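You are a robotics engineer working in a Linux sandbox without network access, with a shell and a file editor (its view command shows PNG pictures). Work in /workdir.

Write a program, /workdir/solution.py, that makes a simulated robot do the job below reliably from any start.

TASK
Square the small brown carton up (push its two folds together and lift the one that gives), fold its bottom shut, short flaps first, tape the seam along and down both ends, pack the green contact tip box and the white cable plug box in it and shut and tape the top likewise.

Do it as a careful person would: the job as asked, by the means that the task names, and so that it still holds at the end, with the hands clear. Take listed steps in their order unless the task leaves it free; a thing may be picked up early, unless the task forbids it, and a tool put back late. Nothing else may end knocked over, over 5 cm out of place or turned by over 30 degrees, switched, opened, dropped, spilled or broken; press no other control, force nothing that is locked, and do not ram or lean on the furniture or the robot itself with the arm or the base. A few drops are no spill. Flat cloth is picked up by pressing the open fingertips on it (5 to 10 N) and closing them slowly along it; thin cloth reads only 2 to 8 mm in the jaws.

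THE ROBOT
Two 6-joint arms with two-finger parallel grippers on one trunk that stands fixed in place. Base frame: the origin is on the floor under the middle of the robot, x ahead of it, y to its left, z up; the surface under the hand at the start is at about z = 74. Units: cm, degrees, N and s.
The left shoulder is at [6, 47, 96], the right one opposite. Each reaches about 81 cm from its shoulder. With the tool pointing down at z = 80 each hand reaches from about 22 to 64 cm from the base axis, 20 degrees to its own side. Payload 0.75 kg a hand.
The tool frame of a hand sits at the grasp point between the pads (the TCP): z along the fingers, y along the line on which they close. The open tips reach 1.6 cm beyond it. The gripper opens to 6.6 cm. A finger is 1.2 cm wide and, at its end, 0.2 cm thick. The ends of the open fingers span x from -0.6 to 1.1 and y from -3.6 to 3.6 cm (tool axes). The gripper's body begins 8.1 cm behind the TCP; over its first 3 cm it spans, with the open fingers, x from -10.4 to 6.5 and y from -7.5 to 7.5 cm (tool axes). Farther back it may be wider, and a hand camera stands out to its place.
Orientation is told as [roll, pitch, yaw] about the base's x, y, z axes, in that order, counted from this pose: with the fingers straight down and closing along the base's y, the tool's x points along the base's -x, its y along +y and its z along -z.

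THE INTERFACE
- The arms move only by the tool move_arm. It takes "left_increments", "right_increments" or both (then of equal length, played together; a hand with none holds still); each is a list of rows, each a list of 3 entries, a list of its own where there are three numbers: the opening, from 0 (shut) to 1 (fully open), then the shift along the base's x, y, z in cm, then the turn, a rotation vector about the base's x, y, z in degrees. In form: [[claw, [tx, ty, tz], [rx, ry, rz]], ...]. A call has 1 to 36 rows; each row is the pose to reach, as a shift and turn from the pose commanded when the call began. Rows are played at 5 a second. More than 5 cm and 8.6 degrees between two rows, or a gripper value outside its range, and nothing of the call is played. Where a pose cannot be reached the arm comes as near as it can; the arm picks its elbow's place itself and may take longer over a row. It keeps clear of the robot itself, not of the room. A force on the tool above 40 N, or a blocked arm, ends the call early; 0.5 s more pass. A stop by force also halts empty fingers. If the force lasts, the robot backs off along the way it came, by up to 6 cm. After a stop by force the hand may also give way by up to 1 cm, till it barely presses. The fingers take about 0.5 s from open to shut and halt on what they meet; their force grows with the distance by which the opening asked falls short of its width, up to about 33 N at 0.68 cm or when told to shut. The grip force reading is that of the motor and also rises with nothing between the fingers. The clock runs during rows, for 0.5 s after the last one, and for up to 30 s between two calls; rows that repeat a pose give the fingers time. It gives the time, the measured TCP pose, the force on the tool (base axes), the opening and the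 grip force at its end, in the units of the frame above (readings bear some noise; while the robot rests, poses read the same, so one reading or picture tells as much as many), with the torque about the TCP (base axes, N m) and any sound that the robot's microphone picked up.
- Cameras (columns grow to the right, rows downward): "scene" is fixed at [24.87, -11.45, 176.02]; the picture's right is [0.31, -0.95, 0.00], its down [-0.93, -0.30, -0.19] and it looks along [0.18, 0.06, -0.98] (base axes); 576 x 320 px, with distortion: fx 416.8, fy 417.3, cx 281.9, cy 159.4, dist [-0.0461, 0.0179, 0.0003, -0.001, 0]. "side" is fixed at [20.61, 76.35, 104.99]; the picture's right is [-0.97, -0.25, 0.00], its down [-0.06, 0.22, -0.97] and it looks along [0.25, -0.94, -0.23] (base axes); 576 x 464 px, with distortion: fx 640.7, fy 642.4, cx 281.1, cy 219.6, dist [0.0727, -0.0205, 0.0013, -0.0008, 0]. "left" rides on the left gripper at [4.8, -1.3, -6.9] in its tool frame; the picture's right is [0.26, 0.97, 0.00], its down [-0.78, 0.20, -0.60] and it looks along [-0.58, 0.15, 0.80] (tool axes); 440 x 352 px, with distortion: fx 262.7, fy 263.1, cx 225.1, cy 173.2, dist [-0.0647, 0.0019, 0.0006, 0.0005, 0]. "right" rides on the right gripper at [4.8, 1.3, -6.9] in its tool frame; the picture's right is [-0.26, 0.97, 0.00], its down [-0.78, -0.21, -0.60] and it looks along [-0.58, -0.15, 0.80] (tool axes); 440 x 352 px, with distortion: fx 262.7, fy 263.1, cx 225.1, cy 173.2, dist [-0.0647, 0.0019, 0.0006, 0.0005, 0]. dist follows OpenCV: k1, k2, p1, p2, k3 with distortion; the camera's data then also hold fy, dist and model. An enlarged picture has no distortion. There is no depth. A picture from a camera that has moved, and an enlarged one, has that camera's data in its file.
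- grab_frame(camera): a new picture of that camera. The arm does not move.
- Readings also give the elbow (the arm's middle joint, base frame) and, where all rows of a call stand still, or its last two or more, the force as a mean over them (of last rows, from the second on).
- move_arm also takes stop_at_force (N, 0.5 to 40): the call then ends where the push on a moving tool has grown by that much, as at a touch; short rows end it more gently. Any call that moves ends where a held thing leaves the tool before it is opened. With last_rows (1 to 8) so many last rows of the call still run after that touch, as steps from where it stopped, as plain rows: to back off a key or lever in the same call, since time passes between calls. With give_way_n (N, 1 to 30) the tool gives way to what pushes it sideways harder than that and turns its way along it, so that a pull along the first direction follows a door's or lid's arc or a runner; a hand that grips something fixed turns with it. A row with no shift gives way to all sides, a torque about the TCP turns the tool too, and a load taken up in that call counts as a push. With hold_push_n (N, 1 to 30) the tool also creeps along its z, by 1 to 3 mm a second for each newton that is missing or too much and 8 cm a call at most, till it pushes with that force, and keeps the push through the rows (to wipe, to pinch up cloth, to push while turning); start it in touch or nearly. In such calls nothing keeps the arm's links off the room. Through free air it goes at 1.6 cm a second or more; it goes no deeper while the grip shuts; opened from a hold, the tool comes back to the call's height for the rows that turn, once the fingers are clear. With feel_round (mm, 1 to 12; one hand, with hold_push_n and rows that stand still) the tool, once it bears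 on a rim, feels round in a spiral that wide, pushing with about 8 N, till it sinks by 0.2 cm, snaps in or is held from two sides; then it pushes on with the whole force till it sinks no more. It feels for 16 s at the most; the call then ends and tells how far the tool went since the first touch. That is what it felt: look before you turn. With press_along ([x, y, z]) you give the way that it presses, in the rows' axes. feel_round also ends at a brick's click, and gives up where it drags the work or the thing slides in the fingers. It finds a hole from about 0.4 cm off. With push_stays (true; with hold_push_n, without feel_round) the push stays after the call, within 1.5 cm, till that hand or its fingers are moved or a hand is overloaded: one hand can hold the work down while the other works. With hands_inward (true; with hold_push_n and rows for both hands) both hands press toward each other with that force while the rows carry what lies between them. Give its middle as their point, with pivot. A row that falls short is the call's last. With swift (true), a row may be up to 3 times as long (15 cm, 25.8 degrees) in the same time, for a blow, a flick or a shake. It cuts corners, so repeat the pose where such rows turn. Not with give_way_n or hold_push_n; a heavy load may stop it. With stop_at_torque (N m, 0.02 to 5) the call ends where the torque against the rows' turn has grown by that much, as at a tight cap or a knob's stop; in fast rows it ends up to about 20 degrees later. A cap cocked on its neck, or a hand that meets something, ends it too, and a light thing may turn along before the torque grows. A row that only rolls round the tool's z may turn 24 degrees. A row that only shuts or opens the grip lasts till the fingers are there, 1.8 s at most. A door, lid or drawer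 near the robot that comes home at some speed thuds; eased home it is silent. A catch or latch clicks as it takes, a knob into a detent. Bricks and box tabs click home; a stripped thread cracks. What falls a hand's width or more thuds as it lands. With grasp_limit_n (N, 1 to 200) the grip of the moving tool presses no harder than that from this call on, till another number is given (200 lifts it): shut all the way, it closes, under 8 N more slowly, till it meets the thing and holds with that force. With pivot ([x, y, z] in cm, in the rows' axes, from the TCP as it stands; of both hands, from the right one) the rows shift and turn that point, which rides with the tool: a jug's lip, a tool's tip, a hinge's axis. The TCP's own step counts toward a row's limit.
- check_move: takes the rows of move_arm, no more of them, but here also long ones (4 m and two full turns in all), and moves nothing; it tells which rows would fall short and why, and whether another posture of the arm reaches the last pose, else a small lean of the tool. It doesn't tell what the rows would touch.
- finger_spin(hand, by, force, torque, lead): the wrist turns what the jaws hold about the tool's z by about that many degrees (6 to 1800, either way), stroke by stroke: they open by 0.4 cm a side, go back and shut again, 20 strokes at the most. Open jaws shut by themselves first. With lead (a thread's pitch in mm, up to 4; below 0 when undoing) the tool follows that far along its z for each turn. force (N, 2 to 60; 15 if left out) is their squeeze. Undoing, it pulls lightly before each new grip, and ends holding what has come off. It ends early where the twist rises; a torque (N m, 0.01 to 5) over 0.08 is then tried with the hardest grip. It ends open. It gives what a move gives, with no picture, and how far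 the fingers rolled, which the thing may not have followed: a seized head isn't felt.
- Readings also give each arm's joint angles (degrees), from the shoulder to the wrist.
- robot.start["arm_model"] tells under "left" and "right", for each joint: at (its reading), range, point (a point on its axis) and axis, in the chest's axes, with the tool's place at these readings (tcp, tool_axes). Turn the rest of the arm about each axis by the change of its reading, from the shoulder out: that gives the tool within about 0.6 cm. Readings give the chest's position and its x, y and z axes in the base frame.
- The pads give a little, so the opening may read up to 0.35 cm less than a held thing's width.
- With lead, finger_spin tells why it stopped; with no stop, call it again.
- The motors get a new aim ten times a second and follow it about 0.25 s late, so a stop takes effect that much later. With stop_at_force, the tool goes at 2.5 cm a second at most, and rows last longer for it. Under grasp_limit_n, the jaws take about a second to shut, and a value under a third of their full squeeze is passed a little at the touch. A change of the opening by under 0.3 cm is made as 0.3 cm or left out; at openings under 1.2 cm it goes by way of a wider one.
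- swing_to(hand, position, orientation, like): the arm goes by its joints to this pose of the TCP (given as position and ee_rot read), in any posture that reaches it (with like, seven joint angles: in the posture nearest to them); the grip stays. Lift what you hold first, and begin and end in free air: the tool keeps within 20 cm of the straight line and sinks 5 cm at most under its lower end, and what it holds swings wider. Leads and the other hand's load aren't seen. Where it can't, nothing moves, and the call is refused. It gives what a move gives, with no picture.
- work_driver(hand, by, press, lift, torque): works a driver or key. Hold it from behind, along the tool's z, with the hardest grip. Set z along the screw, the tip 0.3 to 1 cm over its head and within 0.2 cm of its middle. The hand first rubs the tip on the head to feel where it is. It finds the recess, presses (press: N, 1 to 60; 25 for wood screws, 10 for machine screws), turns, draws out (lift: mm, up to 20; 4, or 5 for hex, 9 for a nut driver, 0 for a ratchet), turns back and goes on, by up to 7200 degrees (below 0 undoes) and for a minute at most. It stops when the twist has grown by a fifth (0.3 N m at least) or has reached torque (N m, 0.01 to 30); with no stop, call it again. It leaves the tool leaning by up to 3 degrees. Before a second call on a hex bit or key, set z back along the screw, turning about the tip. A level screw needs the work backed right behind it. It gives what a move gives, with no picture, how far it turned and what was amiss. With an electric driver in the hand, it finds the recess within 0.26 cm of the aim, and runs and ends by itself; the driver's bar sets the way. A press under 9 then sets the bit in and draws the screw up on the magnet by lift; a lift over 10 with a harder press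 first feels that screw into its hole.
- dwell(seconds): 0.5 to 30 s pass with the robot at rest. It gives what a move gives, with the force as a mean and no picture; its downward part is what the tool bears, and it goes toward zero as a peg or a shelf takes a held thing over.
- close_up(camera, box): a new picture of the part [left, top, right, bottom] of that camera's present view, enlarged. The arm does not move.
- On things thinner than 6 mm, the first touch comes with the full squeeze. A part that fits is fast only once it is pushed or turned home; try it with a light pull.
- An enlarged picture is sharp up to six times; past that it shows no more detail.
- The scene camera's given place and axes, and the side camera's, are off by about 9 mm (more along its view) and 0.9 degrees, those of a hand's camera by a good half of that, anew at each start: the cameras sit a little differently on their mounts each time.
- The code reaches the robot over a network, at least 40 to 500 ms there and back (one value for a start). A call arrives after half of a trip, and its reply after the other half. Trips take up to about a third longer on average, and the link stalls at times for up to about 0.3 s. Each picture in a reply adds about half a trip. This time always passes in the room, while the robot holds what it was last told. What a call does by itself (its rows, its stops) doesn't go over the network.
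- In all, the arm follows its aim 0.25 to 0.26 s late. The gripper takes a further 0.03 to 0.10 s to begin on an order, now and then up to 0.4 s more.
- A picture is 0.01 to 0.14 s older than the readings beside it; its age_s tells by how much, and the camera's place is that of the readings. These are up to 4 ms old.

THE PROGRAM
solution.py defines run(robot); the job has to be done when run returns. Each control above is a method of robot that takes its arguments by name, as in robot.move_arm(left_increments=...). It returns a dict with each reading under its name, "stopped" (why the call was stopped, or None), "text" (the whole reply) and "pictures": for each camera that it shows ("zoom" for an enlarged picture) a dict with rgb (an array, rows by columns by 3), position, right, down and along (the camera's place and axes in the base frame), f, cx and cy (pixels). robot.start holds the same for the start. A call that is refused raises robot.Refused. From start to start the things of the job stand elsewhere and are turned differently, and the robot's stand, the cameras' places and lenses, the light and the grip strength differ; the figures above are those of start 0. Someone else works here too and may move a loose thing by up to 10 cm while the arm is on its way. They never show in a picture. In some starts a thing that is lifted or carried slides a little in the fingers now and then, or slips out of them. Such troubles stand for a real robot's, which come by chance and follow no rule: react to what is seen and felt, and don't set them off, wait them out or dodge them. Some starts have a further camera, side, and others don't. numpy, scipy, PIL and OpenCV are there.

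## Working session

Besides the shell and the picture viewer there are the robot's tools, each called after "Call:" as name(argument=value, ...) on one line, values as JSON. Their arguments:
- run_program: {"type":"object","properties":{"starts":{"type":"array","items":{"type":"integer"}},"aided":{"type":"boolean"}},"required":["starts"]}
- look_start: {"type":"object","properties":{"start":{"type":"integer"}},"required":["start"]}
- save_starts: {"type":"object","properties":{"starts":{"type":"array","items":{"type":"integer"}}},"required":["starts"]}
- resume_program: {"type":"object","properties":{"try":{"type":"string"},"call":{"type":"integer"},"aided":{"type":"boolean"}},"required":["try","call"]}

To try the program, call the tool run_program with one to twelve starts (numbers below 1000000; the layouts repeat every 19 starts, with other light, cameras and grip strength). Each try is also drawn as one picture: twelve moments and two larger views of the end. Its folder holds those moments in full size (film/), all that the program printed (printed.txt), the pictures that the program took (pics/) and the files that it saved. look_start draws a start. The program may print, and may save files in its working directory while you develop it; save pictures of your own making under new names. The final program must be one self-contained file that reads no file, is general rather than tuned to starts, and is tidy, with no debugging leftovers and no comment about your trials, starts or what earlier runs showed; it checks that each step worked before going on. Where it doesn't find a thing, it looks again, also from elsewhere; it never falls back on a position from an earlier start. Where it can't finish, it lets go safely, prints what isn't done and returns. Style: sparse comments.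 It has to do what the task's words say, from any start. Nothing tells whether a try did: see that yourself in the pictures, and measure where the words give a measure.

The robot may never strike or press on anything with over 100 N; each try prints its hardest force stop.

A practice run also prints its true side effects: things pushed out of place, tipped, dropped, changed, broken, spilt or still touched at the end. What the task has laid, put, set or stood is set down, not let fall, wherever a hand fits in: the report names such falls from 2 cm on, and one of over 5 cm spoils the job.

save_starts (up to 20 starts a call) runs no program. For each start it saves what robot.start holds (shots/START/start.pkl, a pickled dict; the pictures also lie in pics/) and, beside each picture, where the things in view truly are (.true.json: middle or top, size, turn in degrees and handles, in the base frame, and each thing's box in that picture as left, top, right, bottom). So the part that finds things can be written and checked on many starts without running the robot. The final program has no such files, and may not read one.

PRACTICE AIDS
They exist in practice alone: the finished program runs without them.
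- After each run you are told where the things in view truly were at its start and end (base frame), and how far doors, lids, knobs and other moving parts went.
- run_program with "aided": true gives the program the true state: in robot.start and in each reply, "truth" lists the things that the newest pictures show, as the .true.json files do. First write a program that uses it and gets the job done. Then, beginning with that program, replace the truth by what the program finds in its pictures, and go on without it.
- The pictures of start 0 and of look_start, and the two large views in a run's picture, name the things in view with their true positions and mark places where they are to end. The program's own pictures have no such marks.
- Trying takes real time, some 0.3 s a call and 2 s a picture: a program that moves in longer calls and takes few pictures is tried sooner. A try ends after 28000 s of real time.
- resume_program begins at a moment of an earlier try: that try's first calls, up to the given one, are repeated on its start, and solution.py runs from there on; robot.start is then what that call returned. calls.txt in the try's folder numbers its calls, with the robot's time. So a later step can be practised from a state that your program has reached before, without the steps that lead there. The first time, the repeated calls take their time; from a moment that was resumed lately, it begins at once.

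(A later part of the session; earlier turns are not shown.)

```bash
cd /workdir && cat src/a_geom.py src/b_arm.py
```

```text
"""Erect a flat carton, shut and tape its bottom, pack two boxes in it, shut and tape its top.

Units are cm, degrees and N, in the robot's base frame.
"""
import re
from collections import namedtuple
from contextlib import contextmanager, suppress
from copy import copy
from functools import cached_property
from itertools import groupby, product

import cv2
import numpy as np
from scipy.optimize import least_squares, minimize
from scipy.spatial.transform import Rotation

X, Y, Z = np.eye(3)
DOWN = np.diag([-1.0, 1.0, -1.0])
TABLE = 74.0
PLATFORM = np.array([18.0, 62.0, 83.3])  # front, side and top of the plate that the arms stand on
TIP, OPEN = 1.6, 6.6
BOARD = 0.35

Pose = namedtuple("Pose", "p R opening q", defaults=[None, None])


class Trouble(Exception):
    """A step did not work."""


@contextmanager
def carrying_on():
    """For a step that is tried again if it does not work."""
    try:
        yield
    except Trouble as trouble:
        print(f"Trying again: {trouble}.")
        log("  RETRY", trouble, '>'.join(f.name for f in traceback.extract_tb(trouble.__traceback__)[1:]))


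def vec(*values):
    return np.array(values, float)


def unit(v):
    return np.asarray(v, float) / np.linalg.norm(v)


def sin(angle):
    return np.sin(np.radians(angle))


def cos(angle):
    return np.cos(np.radians(angle))


def wrap(angle, period=360):
    return (angle + period / 2) % period - period / 2


def heading(angle):
    return vec(cos(angle), sin(angle), 0)


def bearing(v):
    return np.degrees(np.arctan2(v[1], v[0]))


def rot(axis, angle):
    return cv2.Rodrigues(unit(axis) * np.radians(angle))[0]


def from_rotvec(v):
    return cv2.Rodrigues(np.radians(np.asarray(v, float)))[0]


def to_rotvec(R):
    return np.degrees(Rotation.from_matrix(R).as_rotvec())


def aim(azimuth, lean, roll=0):
    """Fingers leaning from straight down toward azimuth; at roll 0 the bracket is on that side."""
    return rot(Z, azimuth) @ rot(Y, -lean) @ DOWN @ rot(Z, roll)


def by_tip(tip, R, opening=None):
    return Pose(tip - TIP * R[:, 2], R, opening)


def by_corner(corner, R, opening=None):
    """Pose with the lower corner of the leaning fingertips at a point."""
    return Pose(corner - R @ vec(1.1, 0, TIP), R, opening)


def shifted(pose, shift, opening=None):
    return Pose(pose.p + shift, pose.R, opening)


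def backed(pose, distance, opening=None):
    return shifted(pose, -distance * pose.R[:, 2], opening)


def steps_between(a, b, speed, turn):
    most = max(np.linalg.norm(b.p - a.p) / speed, np.linalg.norm(to_rotvec(b.R @ a.R.T)) / turn)
    return max(1, int(np.ceil(most - 1e-6)))


def between(a, b, steps):
    turn = to_rotvec(b.R @ a.R.T)
    return [Pose(a.p + (b.p - a.p) * t, from_rotvec(turn * t) @ a.R, b.opening)
            for t in np.arange(1, steps) / steps] + [b]


# ---------------------------------------------------------------- arms

LIMITS = vec([-130, 130], [-104, 70], [2, 162], [-175, 175], [-105, 126], [-175, 175])
UPPER_ARM, FOREARM, WRIST = vec(5.955, 0, 30), 30.0, 20.0
FLANGE = rot(Y, -90) @ DOWN
FRICTION = vec(0.25, 0.95, 0.62, 0.37, 0.42, 0.37)  # degrees that a moving joint trails by
COMPLIANCE = vec(0.31, 0.55, 0.3, 0.78, 0.5, 1.5)  # degrees per N m
SAG = (3.8 * Z, vec(0, 0, -12))
# Outline of the gripper in its tool frame: tips, rail, camera, bracket, motor.
OUTLINE = vec([0, 3.6, 1.6], [0, -3.6, 1.6], [0, 7.5, -8.5], [0, -7.5, -8.5], [0, 7.5, -11],
              [0, -7.5, -11], [6.5, 0, -7], [-10.4, 0, -8.5], [-10.4, 0, -13], [3, 0, -20], [-3, 0, -20])


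def leeway(q):
    """How far joints are from their limits and from the straight wrist."""
    return min((q - LIMITS[:, 0]).min(), (LIMITS[:, 1] - q).min(), 1.5 * (abs(q[4]) - 6))


class Hand:
    """One arm. Poses and joints are the true ones; only `reading` and `command` are the motors'."""

    def __init__(self, name, readings):
        self.name = name
        self.side = 1 if name == "right" else -1
        self.shoulder = vec(*readings["chest position"]) + readings["arm_model"][name]["point"][1]
        self.offsets, self.bias = np.zeros(6), np.zeros(6)
        self.opening, self.push, self.interrupted = OPEN, None, None
        self.free()
        self.read(readings)
        self.lose_command(self.reading)

    def take(self, thing, weight, centre, solid=OUTLINE):
        """Allow from now on for a thing in the fingers, told in the tool's frame."""
        self.busy, self.holds, self.load, self.outline = True, thing, (weight * Z, centre), np.vstack([OUTLINE, solid])

    def free(self):
        self.busy, self.holds, self.load, self.outline = False, None, None, OUTLINE

    def read(self, readings):
        turn = Rotation.from_euler("xyz", readings[self.name + "_ee_rot"], degrees=True)
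        self.reading = Pose(vec(*readings[self.name + "_position"]), turn.as_matrix() @ DOWN)
        self.motors = np.delete(vec(*readings[self.name + "_joint angles"]), 2)
        self.width, self.force = readings[self.name + "_grip_width"], vec(*readings[self.name + "_ft_force"])

    @property
    def at(self):
        return self.pose_of(self.motors + self.offsets)

    def lose_command(self, guess):
        """The robot has set its commanded pose itself, somewhere near the guess."""
        self.command, self.in_step = guess, False
        self.restart()

    def restart(self):
        """Plan the next move from where the hand is, not from where it was meant to be."""
        self.goal, self.q = self.at, self.motors + self.offsets
        asked = self.solve(self.command, self.motors)
        lag = 0 if asked is None else asked - self.motors - self.bias - self.give(self.q)
        self.lag = np.clip(lag / FRICTION, -1, 1)

    def chain(self, q):
        base = rot(Z, self.side * q[0])
        elbow = self.shoulder + base @ rot(Y, q[1]) @ UPPER_ARM
        forearm = base @ rot(Y, q[1] + q[2] - 90)
        wrist = elbow + FOREARM * forearm[:, 0]
        rolled = forearm @ rot(X, self.side * q[3])
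        R = rolled @ rot(Y, q[4]) @ rot(X, self.side * q[5]) @ FLANGE
        axes = [self.side * Z, base[:, 1], base[:, 1], self.side * forearm[:, 0], rolled[:, 1], self.side * R[:, 2]]
        points = [self.shoulder, self.shoulder, elbow, wrist, wrist, wrist]
        return Pose(wrist + WRIST * R[:, 2], R), np.array(axes), np.array(points)

    def pose_of(self, q):
        return self.chain(q)[0]

    def stretch(self, pose):
        return np.linalg.norm(pose.p - WRIST * pose.R[:, 2] - self.shoulder)

    def off_platform(self, pose):
        points = pose.p + self.outline @ pose.R.T
        points[:, 1] = np.abs(points[:, 1])
        return (points - PLATFORM).max(axis=1).min()

    def postures(self, pose):
        """The joints for a pose, with the wrist bent one way and the other."""
        d = pose.p - WRIST * pose.R[:, 2] - self.shoulder
        length, upper = np.linalg.norm(d), np.linalg.norm(UPPER_ARM)
        if length > upper + FOREARM - 0.05:
            return []
        rise = np.arctan2(d[2], np.hypot(d[0], d[1]))
        up = rise + np.arccos((upper ** 2 + length ** 2 - FOREARM ** 2) / (2 * upper * length))
        down = rise - np.arccos((FOREARM ** 2 + length ** 2 - upper ** 2) / (2 * FOREARM * length))
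        q2 = 90 - np.degrees(up + np.arctan2(UPPER_ARM[0], UPPER_ARM[2]))
        q3 = 90 - np.degrees(down) - q2
        M = (rot(Z, bearing(d)) @ rot(Y, q2 + q3 - 90)).T @ pose.R @ FLANGE.T
        q5 = np.degrees(np.arccos(np.clip(M[0, 0], -1, 1)))
        q1, q4, q6 = self.side * vec(bearing(d), bearing([-M[2, 0], M[1, 0]]), bearing([M[0, 2], M[0, 1]]))
        return [vec(q1, q2, q3, q4, q5, q6), vec(q1, q2, q3, wrap(q4 + 180), -q5, wrap(q6 + 180))]

    def solve(self, pose, near):
        """The joints for a pose, with the wrist bent the same way as in `near`; None if it is too far."""
        options = self.postures(pose)
        return near + wrap(options[int(near[4] < 0)] - near) if options else None

    def plan(self, path):
        """The leeway that a path leaves, and the posture to begin it in."""
        poses = [path[0]] + [p for a, b in zip(path, path[1:]) for p in between(a, b, steps_between(a, b, 3, 6))]
        reach = 8 * min(min(60.3 - self.stretch(pose), self.off_platform(pose) - 1.7) for pose in poses)
        if reach < 0:
            return reach, None
        options = []
        for first in self.postures(path[0]):
            worst, q = min(reach, 25), first
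            for pose in poses:
                q = self.solve(pose, q)
                worst = min(worst, leeway(q))
            options.append((worst, first))
        return max(options, key=lambda option: min(option[0], 12) + 4 * (option[1][4] * self.q[4] > 0))

    def choose(self, paths, enough=10):
        """The first of the paths that suits the arm well, or else the one that suits it best."""
        best, best_margin = None, 0
        for path in paths:
            margin = self.plan(path)[0]
            if margin > enough:
                return path
            if margin > best_margin:
                best, best_margin = path, margin
        if best is None:
            raise Trouble(f"the {self.name} hand cannot reach its work")
        return best

    def lowest(self, pose):
        return pose.p[2] + (self.outline @ pose.R[2]).min()

    def lift(self, q, floor):
        """Postures that go straight up, as far as reach and wrist allow, till the hand is above a height."""
        way, pose = [q], self.pose_of(q)
        while self.lowest(pose) < floor - 0.1:
            pose = shifted(pose, min(floor - self.lowest(pose), 3.5) * Z)
            while self.stretch(pose) > 60.2:
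                pose = shifted(pose, unit((self.shoulder - pose.p + WRIST * pose.R[:, 2]) * vec(1, 1, 0)) / 4)
            q = self.solve(pose, way[-1])
            if leeway(q) < min(leeway(way[-1]), 9) or abs(q[3] - way[-1][3]) > 15:
                q[3:] = way[-1][3:]
            way.append(q)
            pose = self.pose_of(q)
        return way

    def route(self, q, floor, opening=None):
        """Up to the floor, over by the joints, and down to a posture."""
        up, down = self.lift(self.q, floor), self.lift(q, floor)[::-1]
        steps = int(np.abs((down[0] - up[-1]) * vec(1, 1, 1, 0.8, 0.8, 0.6)).max() / 3.5) + 1
        over = np.linspace(up[-1], down[0], steps + 1)[1:-1]
        for joints in over:
            while self.lowest(self.pose_of(joints)) < floor - 1:
                joints[1] -= 0.5
        return ([self.pose_of(joints)._replace(q=joints) for joints in up[1:]]
                + [self.pose_of(joints)._replace(opening=opening, q=joints) for joints in (*over, *down, q, q)])

    def leg(self, target, steps):
        if target.q is None:
            return between(self.goal, target, steps)
        return [self.pose_of(q)._replace(opening=target.opening, q=q) for q in np.linspace(self.q, target.q, steps + 1)[1:]]

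    def torques(self, q, force, point):
        pose, axes, points = self.chain(q)
        return (np.cross(pose.p + pose.R @ point - points, force) * axes).sum(axis=1) / 100

    def give(self, q, push=None):
        loads = [load for load in (SAG, self.load, push) if load is not None]
        return COMPLIANCE * sum(self.torques(q, *load) for load in loads)

    def advance(self, pose, push):
        """Take the pose as the goal; returns the command that allows for the joints' friction and give."""
        q = self.solve(pose, self.q) if pose.q is None else pose.q
        if q is None:
            raise Trouble(f"the {self.name} hand cannot reach {np.round(pose.p)}")
        self.lag = np.clip(self.lag + (q - self.q) / 0.12, -1, 1)
        self.goal, self.q, self.push, self.interrupted = Pose(pose.p, pose.R), q, push, None
        if pose.opening is not None:
            self.opening = pose.opening
        asked = q - self.offsets + self.bias + FRICTION * self.lag + self.give(q, push)
        return self.pose_of(asked)._replace(opening=self.opening)


class Arms:
    def __init__(self, robot):
        self.robot = robot
        self.left, self.right = Hand("left", robot.start), Hand("right", robot.start)
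        self.rips = 0

    def call(self, control, **arguments):
        try:
            reply = getattr(self.robot, control)(**arguments)
        except self.robot.Refused as refusal:
            raise Trouble(f"the robot refused a move ({refusal})") from None
        self.left.read(reply)
        self.right.read(reply)
        self.rips += sum(line.count("rip") for line in reply["text"].splitlines() if line.startswith("heard"))
        return reply

    def rows_for(self, paths, speed, turn, push):
        """Commands for each hand, and for each row the number of the pose that it leads to."""
        rows, numbers = {hand: [hand.command] for hand in paths}, []
        for number in range(max(map(len, paths.values()))):
            targets = {hand: path[min(number, len(path) - 1)] for hand, path in paths.items()}
            steps = max(steps_between(hand.goal, target, speed, turn) for hand, target in targets.items())
            legs = {hand: hand.leg(target, steps) for hand, target in targets.items()}
            for step in range(steps):
                commands = {hand: hand.advance(leg[step], push.get(hand)) for hand, leg in legs.items()}
                parts = max(steps_between(rows[hand][-1], row, 4.8, 8.3) for hand, row in commands.items())
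                for hand, row in commands.items():
                    rows[hand] += between(rows[hand][-1], row, parts)
                numbers += [number] * parts
        return {hand: row[1:] for hand, row in rows.items()}, numbers

    def play(self, rows):
        """One call. If it is cut short harmlessly, returns its last row and whether that row is done with."""
        before = {hand: (hand.reading, hand.width) for hand in (self.left, self.right)}
        reply = self.call("move_arm", **{hand.name + "_increments": [
            [min(row.opening / OPEN, 1), (row.p - hand.command.p).tolist(), to_rotvec(row.R @ hand.command.R.T).tolist()]
            for row in rows[hand]] for hand in rows})
        short = re.search(r"(\w+) hand out of reach.*?row (\d+).*?short by ([\d.]+)", reply["text"])
        if reply["stopped"]:
            for hand, (reading, _) in before.items():
                if hand not in rows and hand.busy:
                    hand.interrupted = hand.goal
                hand.lose_command(hand.reading if hand in rows else reading)
            for hand, (_, width) in before.items():
                if hand.opening == 0 and hand.width < width / 2 - 0.02:
                    hand.free()
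                    raise Trouble("a thing slipped out of the fingers")
            if "left the tool" not in reply["stopped"]:
                raise Trouble("the arm was stopped: " + reply["stopped"])
            return int((re.findall(r"row (\d+)", reply["stopped"]) or [1])[0]) - 1, False
        last = int(short[2]) - 1 if short else -1
        for hand in rows:
            hand.command = rows[hand][last]
            if short:
                hand.lose_command(hand.command if hand.name != short[1] or float(short[3]) < 1 else hand.reading)
        return (last, True) if short else None

    def move(self, paths, speed=2.5, turn=5.5, push=None):
        """Lead hands through their lists of poses in step, allowing for the forces that they are to push with."""
        paths = {hand: [path] if isinstance(path, Pose) else path for hand, path in paths.items()}
        push = dict(push or {})
        for _ in range(8):
            for hand in (self.left, self.right):
                # A stop of one arm also takes the other's push away.
                if hand.interrupted and hand not in paths:
                    paths[hand], push[hand] = [hand.interrupted], hand.push
            rows, numbers = self.rows_for(paths, speed, turn, push)
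            for first in range(0, len(numbers), 36):
                cut = self.play({hand: rows[hand][first:first + 36] for hand in paths})
                if cut:
                    break
            else:
                return
            done = numbers[first + cut[0]] + cut[1]
            if done > numbers[-1]:
                return
            paths = {hand: path[min(done, len(path) - 1):] for hand, path in paths.items()}
        raise Trouble("the arm cannot follow its path")

    def press(self, poses, push=None, speed=1.2):
        self.move({hand: [pose] * 2 for hand, pose in poses.items()}, speed, push=push)

    def bear_down(self, hand, pose, reading):
        """Press the fingertips down, harder by degrees, till the force reads so much."""
        for force in range(2, 14, 2):
            self.move({hand: [pose] * 2}, 0.8, push={hand: (-force * Z, TIP * Z)})
            if hand.force[2] > reading:
                return

    def settle(self, *hands, within=0.2):
        """Work off what the hands miss their goals by. For free air only."""
        for _ in range(2):
            off = [hand for hand in hands if np.linalg.norm(hand.at.p - hand.goal.p) > within]
            if not off:
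                return
            for hand in off:
                miss = np.clip(hand.q - hand.motors - hand.offsets, -1.5, 1.5)
                hand.bias, hand.q = hand.bias + miss, hand.q - miss
            self.move({hand: [hand.goal] * 2 for hand in off})

    def grip(self, hand, opening):
        self.move({hand: [hand.goal._replace(opening=opening)] * 4})
        return hand.width

    def swing(self, hand, q):
        """Go by the robot's own joint move, after which the commanded pose is known exactly."""
        pose = hand.pose_of(q - hand.offsets + hand.give(q))
        angles = Rotation.from_matrix(pose.R @ DOWN.T).as_euler("xyz", degrees=True)
        reply = self.call("swing_to", hand=hand.name, position=pose.p.tolist(), orientation=angles.tolist(),
                          like=np.insert(q - hand.offsets, 2, 0).tolist())
        if reply["stopped"]:
            hand.lose_command(hand.reading)
        else:
            hand.command, hand.in_step = pose, True
            hand.restart()

    def flip_wrist(self, hand, q, floor):
        """Plain moves do not get through the straight wrist, so swing through it, high up at the robot's side."""
        straight = vec(0, -30, 100, (hand.q[3] + q[3]) / 2, 14 * np.sign(hand.q[4]), (hand.q[5] + q[5]) / 2)
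        self.move({hand: hand.route(straight, floor)}, 4, 7.5)
        self.swing(hand, straight * vec(1, 1, 1, 1, -1, 1))

    def travel(self, paths, floor):
        """Bring hands to the beginning of their paths, in postures that suit all of the path."""
        routes = {}
        for hand, path in paths.items():
            path = [path] if isinstance(path, Pose) else path
            if np.abs(hand.motors + hand.offsets - hand.q).max() > 20:
                hand.restart()
            q = hand.plan(path)[1]
            if q is None:
                raise Trouble(f"the {hand.name} hand cannot reach {np.round(path[0].p)}")
            if q[4] * hand.q[4] < 0:
                self.flip_wrist(hand, q, floor)
            routes[hand], hand.bias = hand.route(q, floor, path[0].opening), np.zeros(6)
        if routes:
            self.move(routes, 4, 7.5)
        for hand, route in routes.items():
            if not hand.in_step:
                with suppress(Trouble):
                    self.swing(hand, route[-1].q)
```

```bash
cd /workdir && cat src/c_eye.py src/h_run.py
```

```text
# ---------------------------------------------------------------- seeing

PER_CM = 3
MAP = np.dstack(np.meshgrid(np.arange(10, 85, 1 / PER_CM), np.arange(-95, 55, 1 / PER_CM), 0, indexing="ij"))


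def block(x, y, z):
    return vec(*[(i, j, k) for i in x for j in y for k in z])


def drum(radius, z):
    return vec(*[radius * heading(angle) + k * Z for angle in range(0, 360, 15) for k in z])


def footprint(solids, border=0.0, origin=MAP[0, 0], shape=MAP.shape[:2]):
    """Mask on the map of convex solids seen from above."""
    mask = np.zeros(shape, np.uint8)
    for corners in solids:
        pixels = (corners - origin)[:, 1::-1] * PER_CM * 16
        cv2.fillConvexPoly(mask, cv2.convexHull(pixels.astype(np.int32)), 1, shift=4)
    return cv2.distanceTransform(1 - mask, cv2.DIST_L2, 3) <= border * PER_CM


def stencil(solids, border=0.0):
    """Footprint about the origin, to be slid over the map."""
    reach = int(np.linalg.norm(np.vstack(solids)[:, :2], axis=1).max() + border + 1)
    return footprint(solids, border, vec(-reach, -reach, 0), (2 * reach * PER_CM + 1,) * 2)


def share(mask, shape):
    """For each place on the map, how much of the stencil the mask covers."""
    return cv2.filter2D(mask.astype(np.float32), -1, (shape / shape.sum()).astype(np.float32), borderType=cv2.BORDER_CONSTANT)


class View:
    """A picture and the place of the camera that took it."""

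    def __init__(self, picture):
        self.rgb = picture["rgb"]
        self.axes = np.column_stack([picture[k] for k in ("right", "down", "along")])
        self.position = vec(*picture["position"])
        self.focal = vec(picture["f"], picture.get("fy") or picture["f"])
        self.middle = vec(picture["cx"], picture["cy"])
        self.bend = np.zeros(5) if picture.get("dist") is None else vec(*picture["dist"])
        self.size = self.rgb.shape[1::-1]

    @cached_property
    def colours(self):
        return Colours(self.rgb)

    def moved(self, R, position):
        view = copy(self)
        view.axes, view.position = R @ self.axes, position
        return view

    def slopes_of(self, points):
        local = (points - self.position) @ self.axes
        return local[..., :2] / np.maximum(local[..., 2:], 1)

    def slopes_at(self, pixels):
        flat = (pixels - self.middle) / self.focal
        return cv2.undistortPoints(flat.reshape(-1, 1, 2), np.eye(3), self.bend).reshape(flat.shape)

    def project(self, points):
        flat = self.slopes_of(points)
        r2 = np.minimum((flat ** 2).sum(axis=-1, keepdims=True), 2)
        return self.middle + self.focal * flat * (1 + self.bend[0] * r2 + self.bend[1] * r2 ** 2)

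    def scale(self, point):
        return self.focal[0] / max((point - self.position) @ self.axes[:, 2], 1)

    def from_above(self, height):
        """Colours of the picture, laid out on the map at this height."""
        return Colours(sample(self.rgb, self.project(MAP + height * Z)))

    def fill(self, solids):
        """Mask of convex solids, each given by its corners."""
        mask = np.zeros(self.size[::-1], np.uint8)
        for corners in solids:
            cv2.fillConvexPoly(mask, cv2.convexHull((self.project(corners) * 16).astype(np.int32)), 1, shift=4)
        return mask > 0

    def agreement(self, thing, place):
        """Grows with how much of a thing's colour its outline takes in, and falls with the bare table in it."""
        inside = self.fill(thing.at(place))
        return int(getattr(self.colours, thing.colour)[inside].sum()) - 3 * int(self.colours.blue[inside].sum())

    def match(self, solids, rays):
        """For each ray, the two corners (numbered through all solids) of the outline's nearest side that faces its way."""
        gaps, ends, first = [], [], 0
        for corners in solids:
            seen = self.slopes_of(corners)
            hull = cv2.convexHull(seen.astype(np.float32), returnPoints=False)[:, 0]
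            sides = np.column_stack([hull, np.roll(hull, -1)])
            normals = (seen[sides[:, 1]] - seen[hull])[:, ::-1] * vec(1, -1)
            normals /= np.linalg.norm(normals, axis=1, keepdims=True)
            outside = rays[:, :2] @ normals.T - (seen[hull] * normals).sum(axis=1)
            facing = outside - (rays[:, 2:] @ normals.T < 0.1)
            gaps.append(np.where(outside.max(axis=1) < 0.002, facing.max(axis=1), outside.max(axis=1)))
            ends.append(first + sides[facing.argmax(axis=1)])
            first += len(corners)
        return np.array(ends)[np.argmin(gaps, axis=0), np.arange(len(rays))]

    def misses(self, solids, rays, ends):
        """How far the rays pass outside their sides of the outline, in units of what can be expected."""
        corners = np.vstack(solids)
        a, b = self.slopes_of(corners)[ends.T]
        normals = (b - a)[:, ::-1] * vec(1, -1)
        depth = np.linalg.norm(corners[ends].mean(axis=1) - self.position, axis=1)
        return ((rays[:, :2] - a) * normals).sum(axis=1) / np.linalg.norm(normals, axis=1) / np.hypot(0.6 / self.focal[0], 0.08 / depth)

    def rim(self, thing, solids, slack):
        """Rays to where a thing, near these solids, borders on its backdrop, each with its outward way."""
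        scale = self.scale(solids[0].mean(axis=0))
        core, middle = self.fill(solids), self.project(np.vstack(solids).mean(axis=0))
        near = cv2.distanceTransform((~core).astype(np.uint8), cv2.DIST_L2, 3) < slack * scale
        parts = [part for part in blobs(closed(getattr(self.colours, thing.colour) & near, 5))
                 if (part & core).sum() > 0.1 * part.sum() > 0.6 * scale ** 2]
        steps = np.linspace(-4, 4, 17)
        found = [np.zeros((0, 4))]
        for part in parts:
            line = max(cv2.findContours(part.astype(np.uint8), cv2.RETR_EXTERNAL, cv2.CHAIN_APPROX_NONE)[0], key=len)
            line = line[:, 0].astype(float)
            out = (np.roll(line, -4, axis=0) - np.roll(line, 4, axis=0))[:, ::-1] * vec(-1, 1)
            out /= np.linalg.norm(out, axis=1, keepdims=True) + 1e-9
            across = line[:, None] + steps[:, None] * out[:, None]
            hues = sample(self.colours.hue, across)
            contrast = np.median(self.colours.hue[part], axis=0) - hues[:, -1]
            share = np.einsum("nsc,nc->ns", hues - hues[:, -1:], contrast) / ((contrast ** 2).sum(axis=1)[:, None] + 1e-9)
            crossing = np.clip(2 * np.maximum.accumulate(share[:, ::-1], axis=1) - 0.5, 0, 1).sum(axis=1) / 2
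            clear = sample(getattr(self.colours, thing.backdrop).astype(np.float32), across[:, -1:])[:, 0] > 0.9
            outer = ((line - middle) * out).sum(axis=1) > 0
            rays = np.hstack([self.slopes_at(line + (crossing - 4.25)[:, None] * out), out])
            found.append(rays[clear & outer & (crossing > 1) & (crossing < 7.5)])
        found = np.vstack(found)
        return found[::max(4, int(1.5 * scale))] if len(found) > 15 else found[:0]


def sample(image, pixels):
    return cv2.remap(image, pixels.astype(np.float32), None, cv2.INTER_LINEAR)


class Colours:
    """Masks of the colours, with the light balanced on the blue table top."""

    def __init__(self, rgb):
        smooth = cv2.GaussianBlur(rgb.astype(np.float32), (0, 0), 0.8)
        r, g, b = cv2.split(smooth)
        table = smooth[(b > 1.35 * r + 8) & (b > 1.1 * g) & (b < 1.6 * g)]
        if len(table) > 1000:
            smooth *= np.float32([89, 120, 156]) / np.median(table, axis=0)
            r, g, b = cv2.split(smooth)
        self.warmth = warmth = (r - b) / (r + b + 20)
        self.redness = redness = (r - g) / (r + g + 20)
        self.hue = smooth / (r + g + b + 10)[..., None]
        self.light = np.maximum(np.maximum(r, g), b)
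        self.green = (g - np.maximum(r, b)) / (g + 20) > 0.08
        self.blue = (warmth < -0.13) & (b > g) & (b > 55)
        self.red = (redness > 0.18) & (g - b < 0.22 * (r - g))
        self.fiery = self.red | ((warmth > 0.37) & (redness > 0.1))
        self.warm = (warmth > 0.15) & (redness > 0.06)
        self.plain = self.blue | ((warmth < 0.09) & (self.light > 100))
        self.brown = (warmth > 0.13) & (warmth < 0.4) & (redness > 0.03) & (r > 55) & ~self.red
        self.white = (np.abs(warmth) < 0.1) & (self.light > 150) & ~self.green


def blobs(mask, clean=3):
    """Masks of the connected parts, largest first."""
    mask = cv2.morphologyEx(mask.astype(np.uint8), cv2.MORPH_OPEN, np.ones((clean, clean), np.uint8))
    _, labels, stats, _ = cv2.connectedComponentsWithStats(mask)
    return [labels == 1 + i for i in np.argsort(-stats[1:, cv2.CC_STAT_AREA])[:20]]


def closed(mask, size):
    disc = cv2.getStructuringElement(cv2.MORPH_ELLIPSE, (size, size))
    return cv2.morphologyEx(mask.astype(np.uint8), cv2.MORPH_CLOSE, disc) > 0


def on_table(place, height=0.0):
    return vec(place[0], place[1], TABLE + height)


class Thing:
    """Something made of convex solids. Its place is x, y and yaw, then any angles that its shape has."""
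    backdrop, least_fit, tolerance = "blue", 0.7, 0.2

    def __init__(self, name, colour, *solids):
        self.name, self.colour, self.solids = name, colour, solids
        self.size = np.ptp(np.vstack(solids), axis=0)

    def shape(self):
        return self.solids

    def expect(self, guess):
        """Where to begin a fit, and how far off that may be."""
        return guess, vec(3, 3, 12, 12)[:len(guess)]

    def at(self, place):
        return [corners @ rot(Z, place[2]).T + on_table(place) for corners in self.shape(*place[3:])]


class Box(Thing):
    def __init__(self, name, colour, length, width, height):
        super().__init__(name, colour, block((-length / 2, length / 2), (-width / 2, width / 2), (0, height)))

    def roll_over(self):
        self.__init__(self.name, self.colour, *self.size[[0, 2, 1]])


def turned(corners, axis, angle, about):
    return (corners - about) @ rot(axis, angle).T + about


class Sleeve(Thing):
    """The carton lying on a long wall, from flat to square; its place is the middle of that wall."""

    def shape(self, angle=2):
        bottom, right, left, top, near_fold, far_fold = self.solids
        shift = 17 * vec(cos(angle) - cos(2), 0, sin(angle) - sin(2))
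        return (bottom, turned(right, -Y, angle - 2, vec(12.15, 0, BOARD)), turned(left, -Y, angle - 2, vec(-11.95, 0, BOARD)),
                top + shift, near_fold, far_fold + shift)


class Carton(Thing):
    """The standing carton; x runs along it to the robot's right, y across it away from the robot."""
    backdrop, least_fit, tolerance = "plain", 0.6, 0.35

    def expect(self, guess):
        return vec(*guess[:3], 2, *guess[4:]), vec(3, 3, 12, 4, *np.where(guess[4:] % 90, 12, 2.5))

    def shape(self, skew, far, near, left, right):
        top = self.size[2] * Z
        long_flap, short_flap = block((-11.85, 11.85), (8.5, 8.85), (0, 8.5)), block((12, 12.35), (-8.3, 8.3), (0, 8.3))
        flaps = [turned(long_flap, X, far, 8.5 * Y), turned(long_flap, X, near, 8.5 * Y) * vec(1, -1, 1),
                 turned(short_flap, -Y, right, 12 * X), turned(short_flap, -Y, left, 12 * X) * vec(-1, 1, 1)]
        shear = np.eye(3) + sin(skew) * np.outer(Y, X)
        return [self.solids[0] @ shear] + [(flap + top) @ shear for flap in flaps]


def panel(x, half, z):
    return vec(*[(i, j, h + k) for i, h in zip(x, z) for j in (-half, half) for k in (0, BOARD)])


FLAT = Sleeve("flat carton", "brown",
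              panel((-11.65, 12), 13.65, (0, 0)), panel((12.3, 28.7), 13.37, (0, 0.6)),
              panel((-11.7, 4.7), 13.37, (0.3, 0.95)), panel((5, 28.92), 13.73, (0.95, 1)),
              block((-12.07, 0), (-5, 5), (0, 0.67)), block((17, 29.32), (-5, 5), (0.6, 1.35)))
UPTURNED = Carton("carton", "brown", block((-12.35, 12.35), (-8.85, 8.85), (0, 18.65)))
UPRIGHT = Carton("carton", "brown", block((-12.35, 12.35), (-8.85, 8.85), (0, 10.25)))
GREEN_BOX = Box("green contact tip box", "green", 9.92, 4.96, 3.48)
WHITE_BOX = Box("white cable plug box", "white", 12.54, 5.58, 4.5)
GUN = Thing("tape gun", "fiery", drum(5.3, (0.5, 5.3)), block((-18.4, -5.6), (-3.9, -1.7), (1.2, 4.6)))
ROLLER = vec(10.35, -6.1, 3)
HANGING_GUN = Thing("tape gun", "warm", GUN.solids[0], block((-18.4, -5.6), (-3.8, -1.8), (1.6, 4.6)),
                    np.vstack([drum(1.2, (-2.4, 2.3)) + ROLLER, block((3,), (-3,), (0.6, 5.3))]))


class FallenGun(Thing):
    least_fit, tolerance = 0.55, 0.5

    def __init__(self, pitch, roll):
        solids = [corners @ (rot(Y, -pitch) @ rot(X, roll)).T for corners in HANGING_GUN.solids]
        super().__init__("tape gun", "warm", *(corners - np.vstack(solids)[:, 2].min() * Z for corners in solids))


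OVERTURNED_GUN = FallenGun(3, 180)
GUNS_ON_EDGE = FallenGun(22, -90), FallenGun(-49, -90), FallenGun(173, -90)
GUNS = GUN, OVERTURNED_GUN, *GUNS_ON_EDGE


def fit_outlines(scene, start, spread, things, slack):
    """Settings for which the outlines of the solids lie on the rims seen.

    scene(settings) gives a list of views and, for each thing, a list of solids.
    Returns the settings, how unsure each is, and the share of the rims that fit.
    """
    def misses(x):
        views, models = scene(x)
        return np.concatenate([(x - start) / spread] + [views[i].misses(models[k], rays, ends[i, k]) for (i, k), rays in rims.items()])

    def weighed(x):
        found = misses(x)
        found[len(x):] *= np.sqrt(1 / (1 + (found[len(x):] / width) ** 2))
        return found

    x, rims = start, {}
    for width in (12, 6, 3, 2, 2):
        views, models = scene(x)
        if width in (12, 3):
            rims = {(i, k): view.rim(thing, model, slack if width == 12 else 1.5)
                    for i, view in enumerate(views) for k, (thing, model) in enumerate(zip(things, models))}
            rims = {key: rays for key, rays in rims.items() if len(rays)}
        ends = {(i, k): views[i].match(models[k], rays) for (i, k), rays in rims.items()}
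        fit = least_squares(weighed, x, max_nfev=8)
        x = fit.x
    fitting = np.abs(misses(x)[len(x):]) < 3
    return x, np.sqrt(np.diag(np.linalg.inv(fit.jac.T @ fit.jac))), fitting.sum() / (len(fitting) + 1)


def spot(view, thing, yaws, shoulder, near, within):
    """Rough place of a thing, where a patch of its colour and shape lies on the table."""
    angles = () if near is None else near[3:]
    height = np.vstack(thing.shape(*angles))[:, 2].max()
    colours = view.from_above(TABLE + max(0.6 * height, height - 2))
    inside = getattr(colours, thing.colour)
    if isinstance(thing, Carton):
        inside = footprint([MAP[part] for part in blobs(closed(inside, 9), 1)])
    best, top = None, 0.55
    for yaw in yaws if not isinstance(thing, Carton) else near[2] + vec(*yaws):
        solids = thing.at((0, 0, yaw, *angles))
        around = stencil(solids, 2.5)
        core = np.pad(stencil(solids), (len(around) - len(stencil(solids))) // 2)
        score = share(inside, core) + share(0.4 * colours.blue - 0.6 * inside, around & ~core)
        score[np.linalg.norm(MAP[..., :2] - shoulder[:2], axis=2) > 85] = 0
        if near is not None:
            score[np.linalg.norm(MAP[..., :2] - near[:2], axis=2) > within] = 0
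        if score.max() > top:
            best, top = vec(*MAP.reshape(-1, 3)[score.argmax()][:2], yaw, *angles), score.max()
    return best


def on_handle(gun, from_end):
    end, root = gun.solids[1].reshape(2, 4, 3).mean(axis=1)
    return end + from_end * unit(root - end)


def gun_likeness(view, gun, place):
    solids = gun.at(place)
    whole, colours = view.fill(solids), view.colours
    return int(colours.red[view.fill(solids[1:2])].sum()) + int(colours.fiery[whole].sum()) - int(colours.blue[whole].sum())


def spot_gun(view, gun):
    """Rough place of the gun if it lies that way, going by its red handle."""
    guesses = []
    for part in blobs(view.colours.red)[:4]:
        ray = view.axes @ vec(*view.slopes_at(np.argwhere(part).mean(axis=0)[::-1]), 1)
        for handle in (on_handle(gun, 3.5), on_handle(gun, 6.5)):
            point = view.position + ray * (TABLE + handle[2] - view.position[2]) / ray[2]
            guesses += [vec(*(point - rot(Z, yaw) @ handle)[:2], yaw) for yaw in range(-180, 180, 8) if 15 < point[0] < 85]
    best = max(guesses, key=lambda guess: gun_likeness(view, gun, guess), default=None)
    handle = best is not None and view.fill(gun.at(best)[1:2])
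    return best if (handle & view.colours.red).sum() > 0.3 * np.sum(handle) else None


class Eyes:
    """The cameras, placed where they truly are."""

    def __init__(self, arms):
        self.arms = arms
        self.corrections = {name: np.zeros(6) for name in ("left", "right", "scene")}
        self.calibrated = False
        self.overhead = "scene", View(arms.robot.start["pictures"]["scene"]), None

    def shoot(self, camera, box=None):
        """A view as the robot reports it, with the joints of the arm that carries the camera."""
        if box is None:
            picture = self.arms.robot.grab_frame(camera=camera)["pictures"][camera]
        else:
            picture = self.arms.robot.close_up(camera=camera, box=box)["pictures"]["zoom"]
        view, hand = View(picture), getattr(self.arms, camera, None)
        if hand is None:
            return camera, view, None
        tool = hand.reading
        return camera, view.moved(tool.R.T, (view.position - tool.p) @ tool.R), hand.motors

    def place(self, shot):
        camera, view, motors = shot
        correction = self.corrections[camera]
        view = view.moved(from_rotvec(correction[:3]), view.position + correction[3:])
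        if motors is None:
            return view
        hand = getattr(self.arms, camera)
        tool = hand.pose_of(motors + hand.offsets)
        return view.moved(tool.R, tool.p + tool.R @ view.position)

    def view(self, camera):
        return self.place(self.shoot(camera))

    def shoot_round(self, solids, border=5.0):
        """An enlarged overhead picture of these solids."""
        whole, corners = self.place(self.overhead), np.vstack(solids)
        pixels = whole.project(corners)
        border *= whole.scale(corners.mean(axis=0))
        low = np.clip(pixels.min(axis=0) - border, 0, vec(*whole.size) - 30)
        high = np.clip(pixels.max(axis=0) + border, low + 30, whole.size)
        return self.shoot("scene", [int(v) for v in (*low, *high)])

    def locate(self, thing, guess, views):
        """Exact place of a thing that lies near the guess, or None."""
        start, spread = thing.expect(guess)
        place, unsure, fitting = fit_outlines(lambda x: (views, [thing.at(x)]), start, spread, [thing], 3)
        good = fitting > thing.least_fit / (1 if self.calibrated else 2) and unsure[:2].max() < thing.tolerance and unsure[2] < 1.5
        return vec(*place[:4], *guess[4:]) if good and (np.abs(place - start) < 4 * spread)[:4].all() else None

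    def calibrate(self, shots, places):
        """Find the joint offsets and camera mounts that explain all outlines of the things at once."""
        def scene(x):
            self.arms.left.offsets, self.arms.right.offsets = x[:6], x[6:12]
            self.corrections = dict(zip(self.corrections, x[12:30].reshape(3, 6)))
            return [self.place(shot) for shot in shots], [thing.at(p) for thing, p in zip(places, x[30:].reshape(-1, 3))]

        spread = np.concatenate([[0.3, 0.25, 0.25, 1, 0.75, 1] * 2, [0.15, 0.15, 0.15, 0.12, 0.12, 0.2] * 2,
                                 [0.25, 0.25, 0.25, 0.25, 0.25, 0.45], [10] * 3 * len(places)])
        x, unsure, fitting = fit_outlines(scene, np.concatenate([np.zeros(30), *places.values()]), spread, list(places), 5)
        scene(x)
        places.update(zip(places, x[30:].reshape(-1, 3)))
        self.calibrated = fitting > 0.93 and unsure[[0, 1, 2, 3, 4, 6, 7, 8, 9, 10]].max() < 0.2
        return self.calibrated




def run(robot):
    job = Job(robot)
    stages = [("finding the things", job.survey), ("making room", job.clear_boxes),
              ("squaring the carton up", job.square_up), ("standing it bottom up", job.stand_up),
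              ("folding the bottom shut", job.shut_flaps), ("taping the bottom", job.tape),
              ("turning the carton upright", job.turn_upright), ("packing the two boxes", job.pack),
              ("folding the top shut", job.shut_flaps), ("taping the top", job.tape),
              ("putting the tape gun back", job.return_gun)]
    for number, (_, step) in enumerate(stages):
        try:
            job.attempt(step)
        except Exception as trouble:
            job.let_go()
            print(f"Stopped: {trouble}. Not done: {', '.join(words for words, _ in stages[number:])}.")
            return
    print("The carton is packed, shut and taped.")
```

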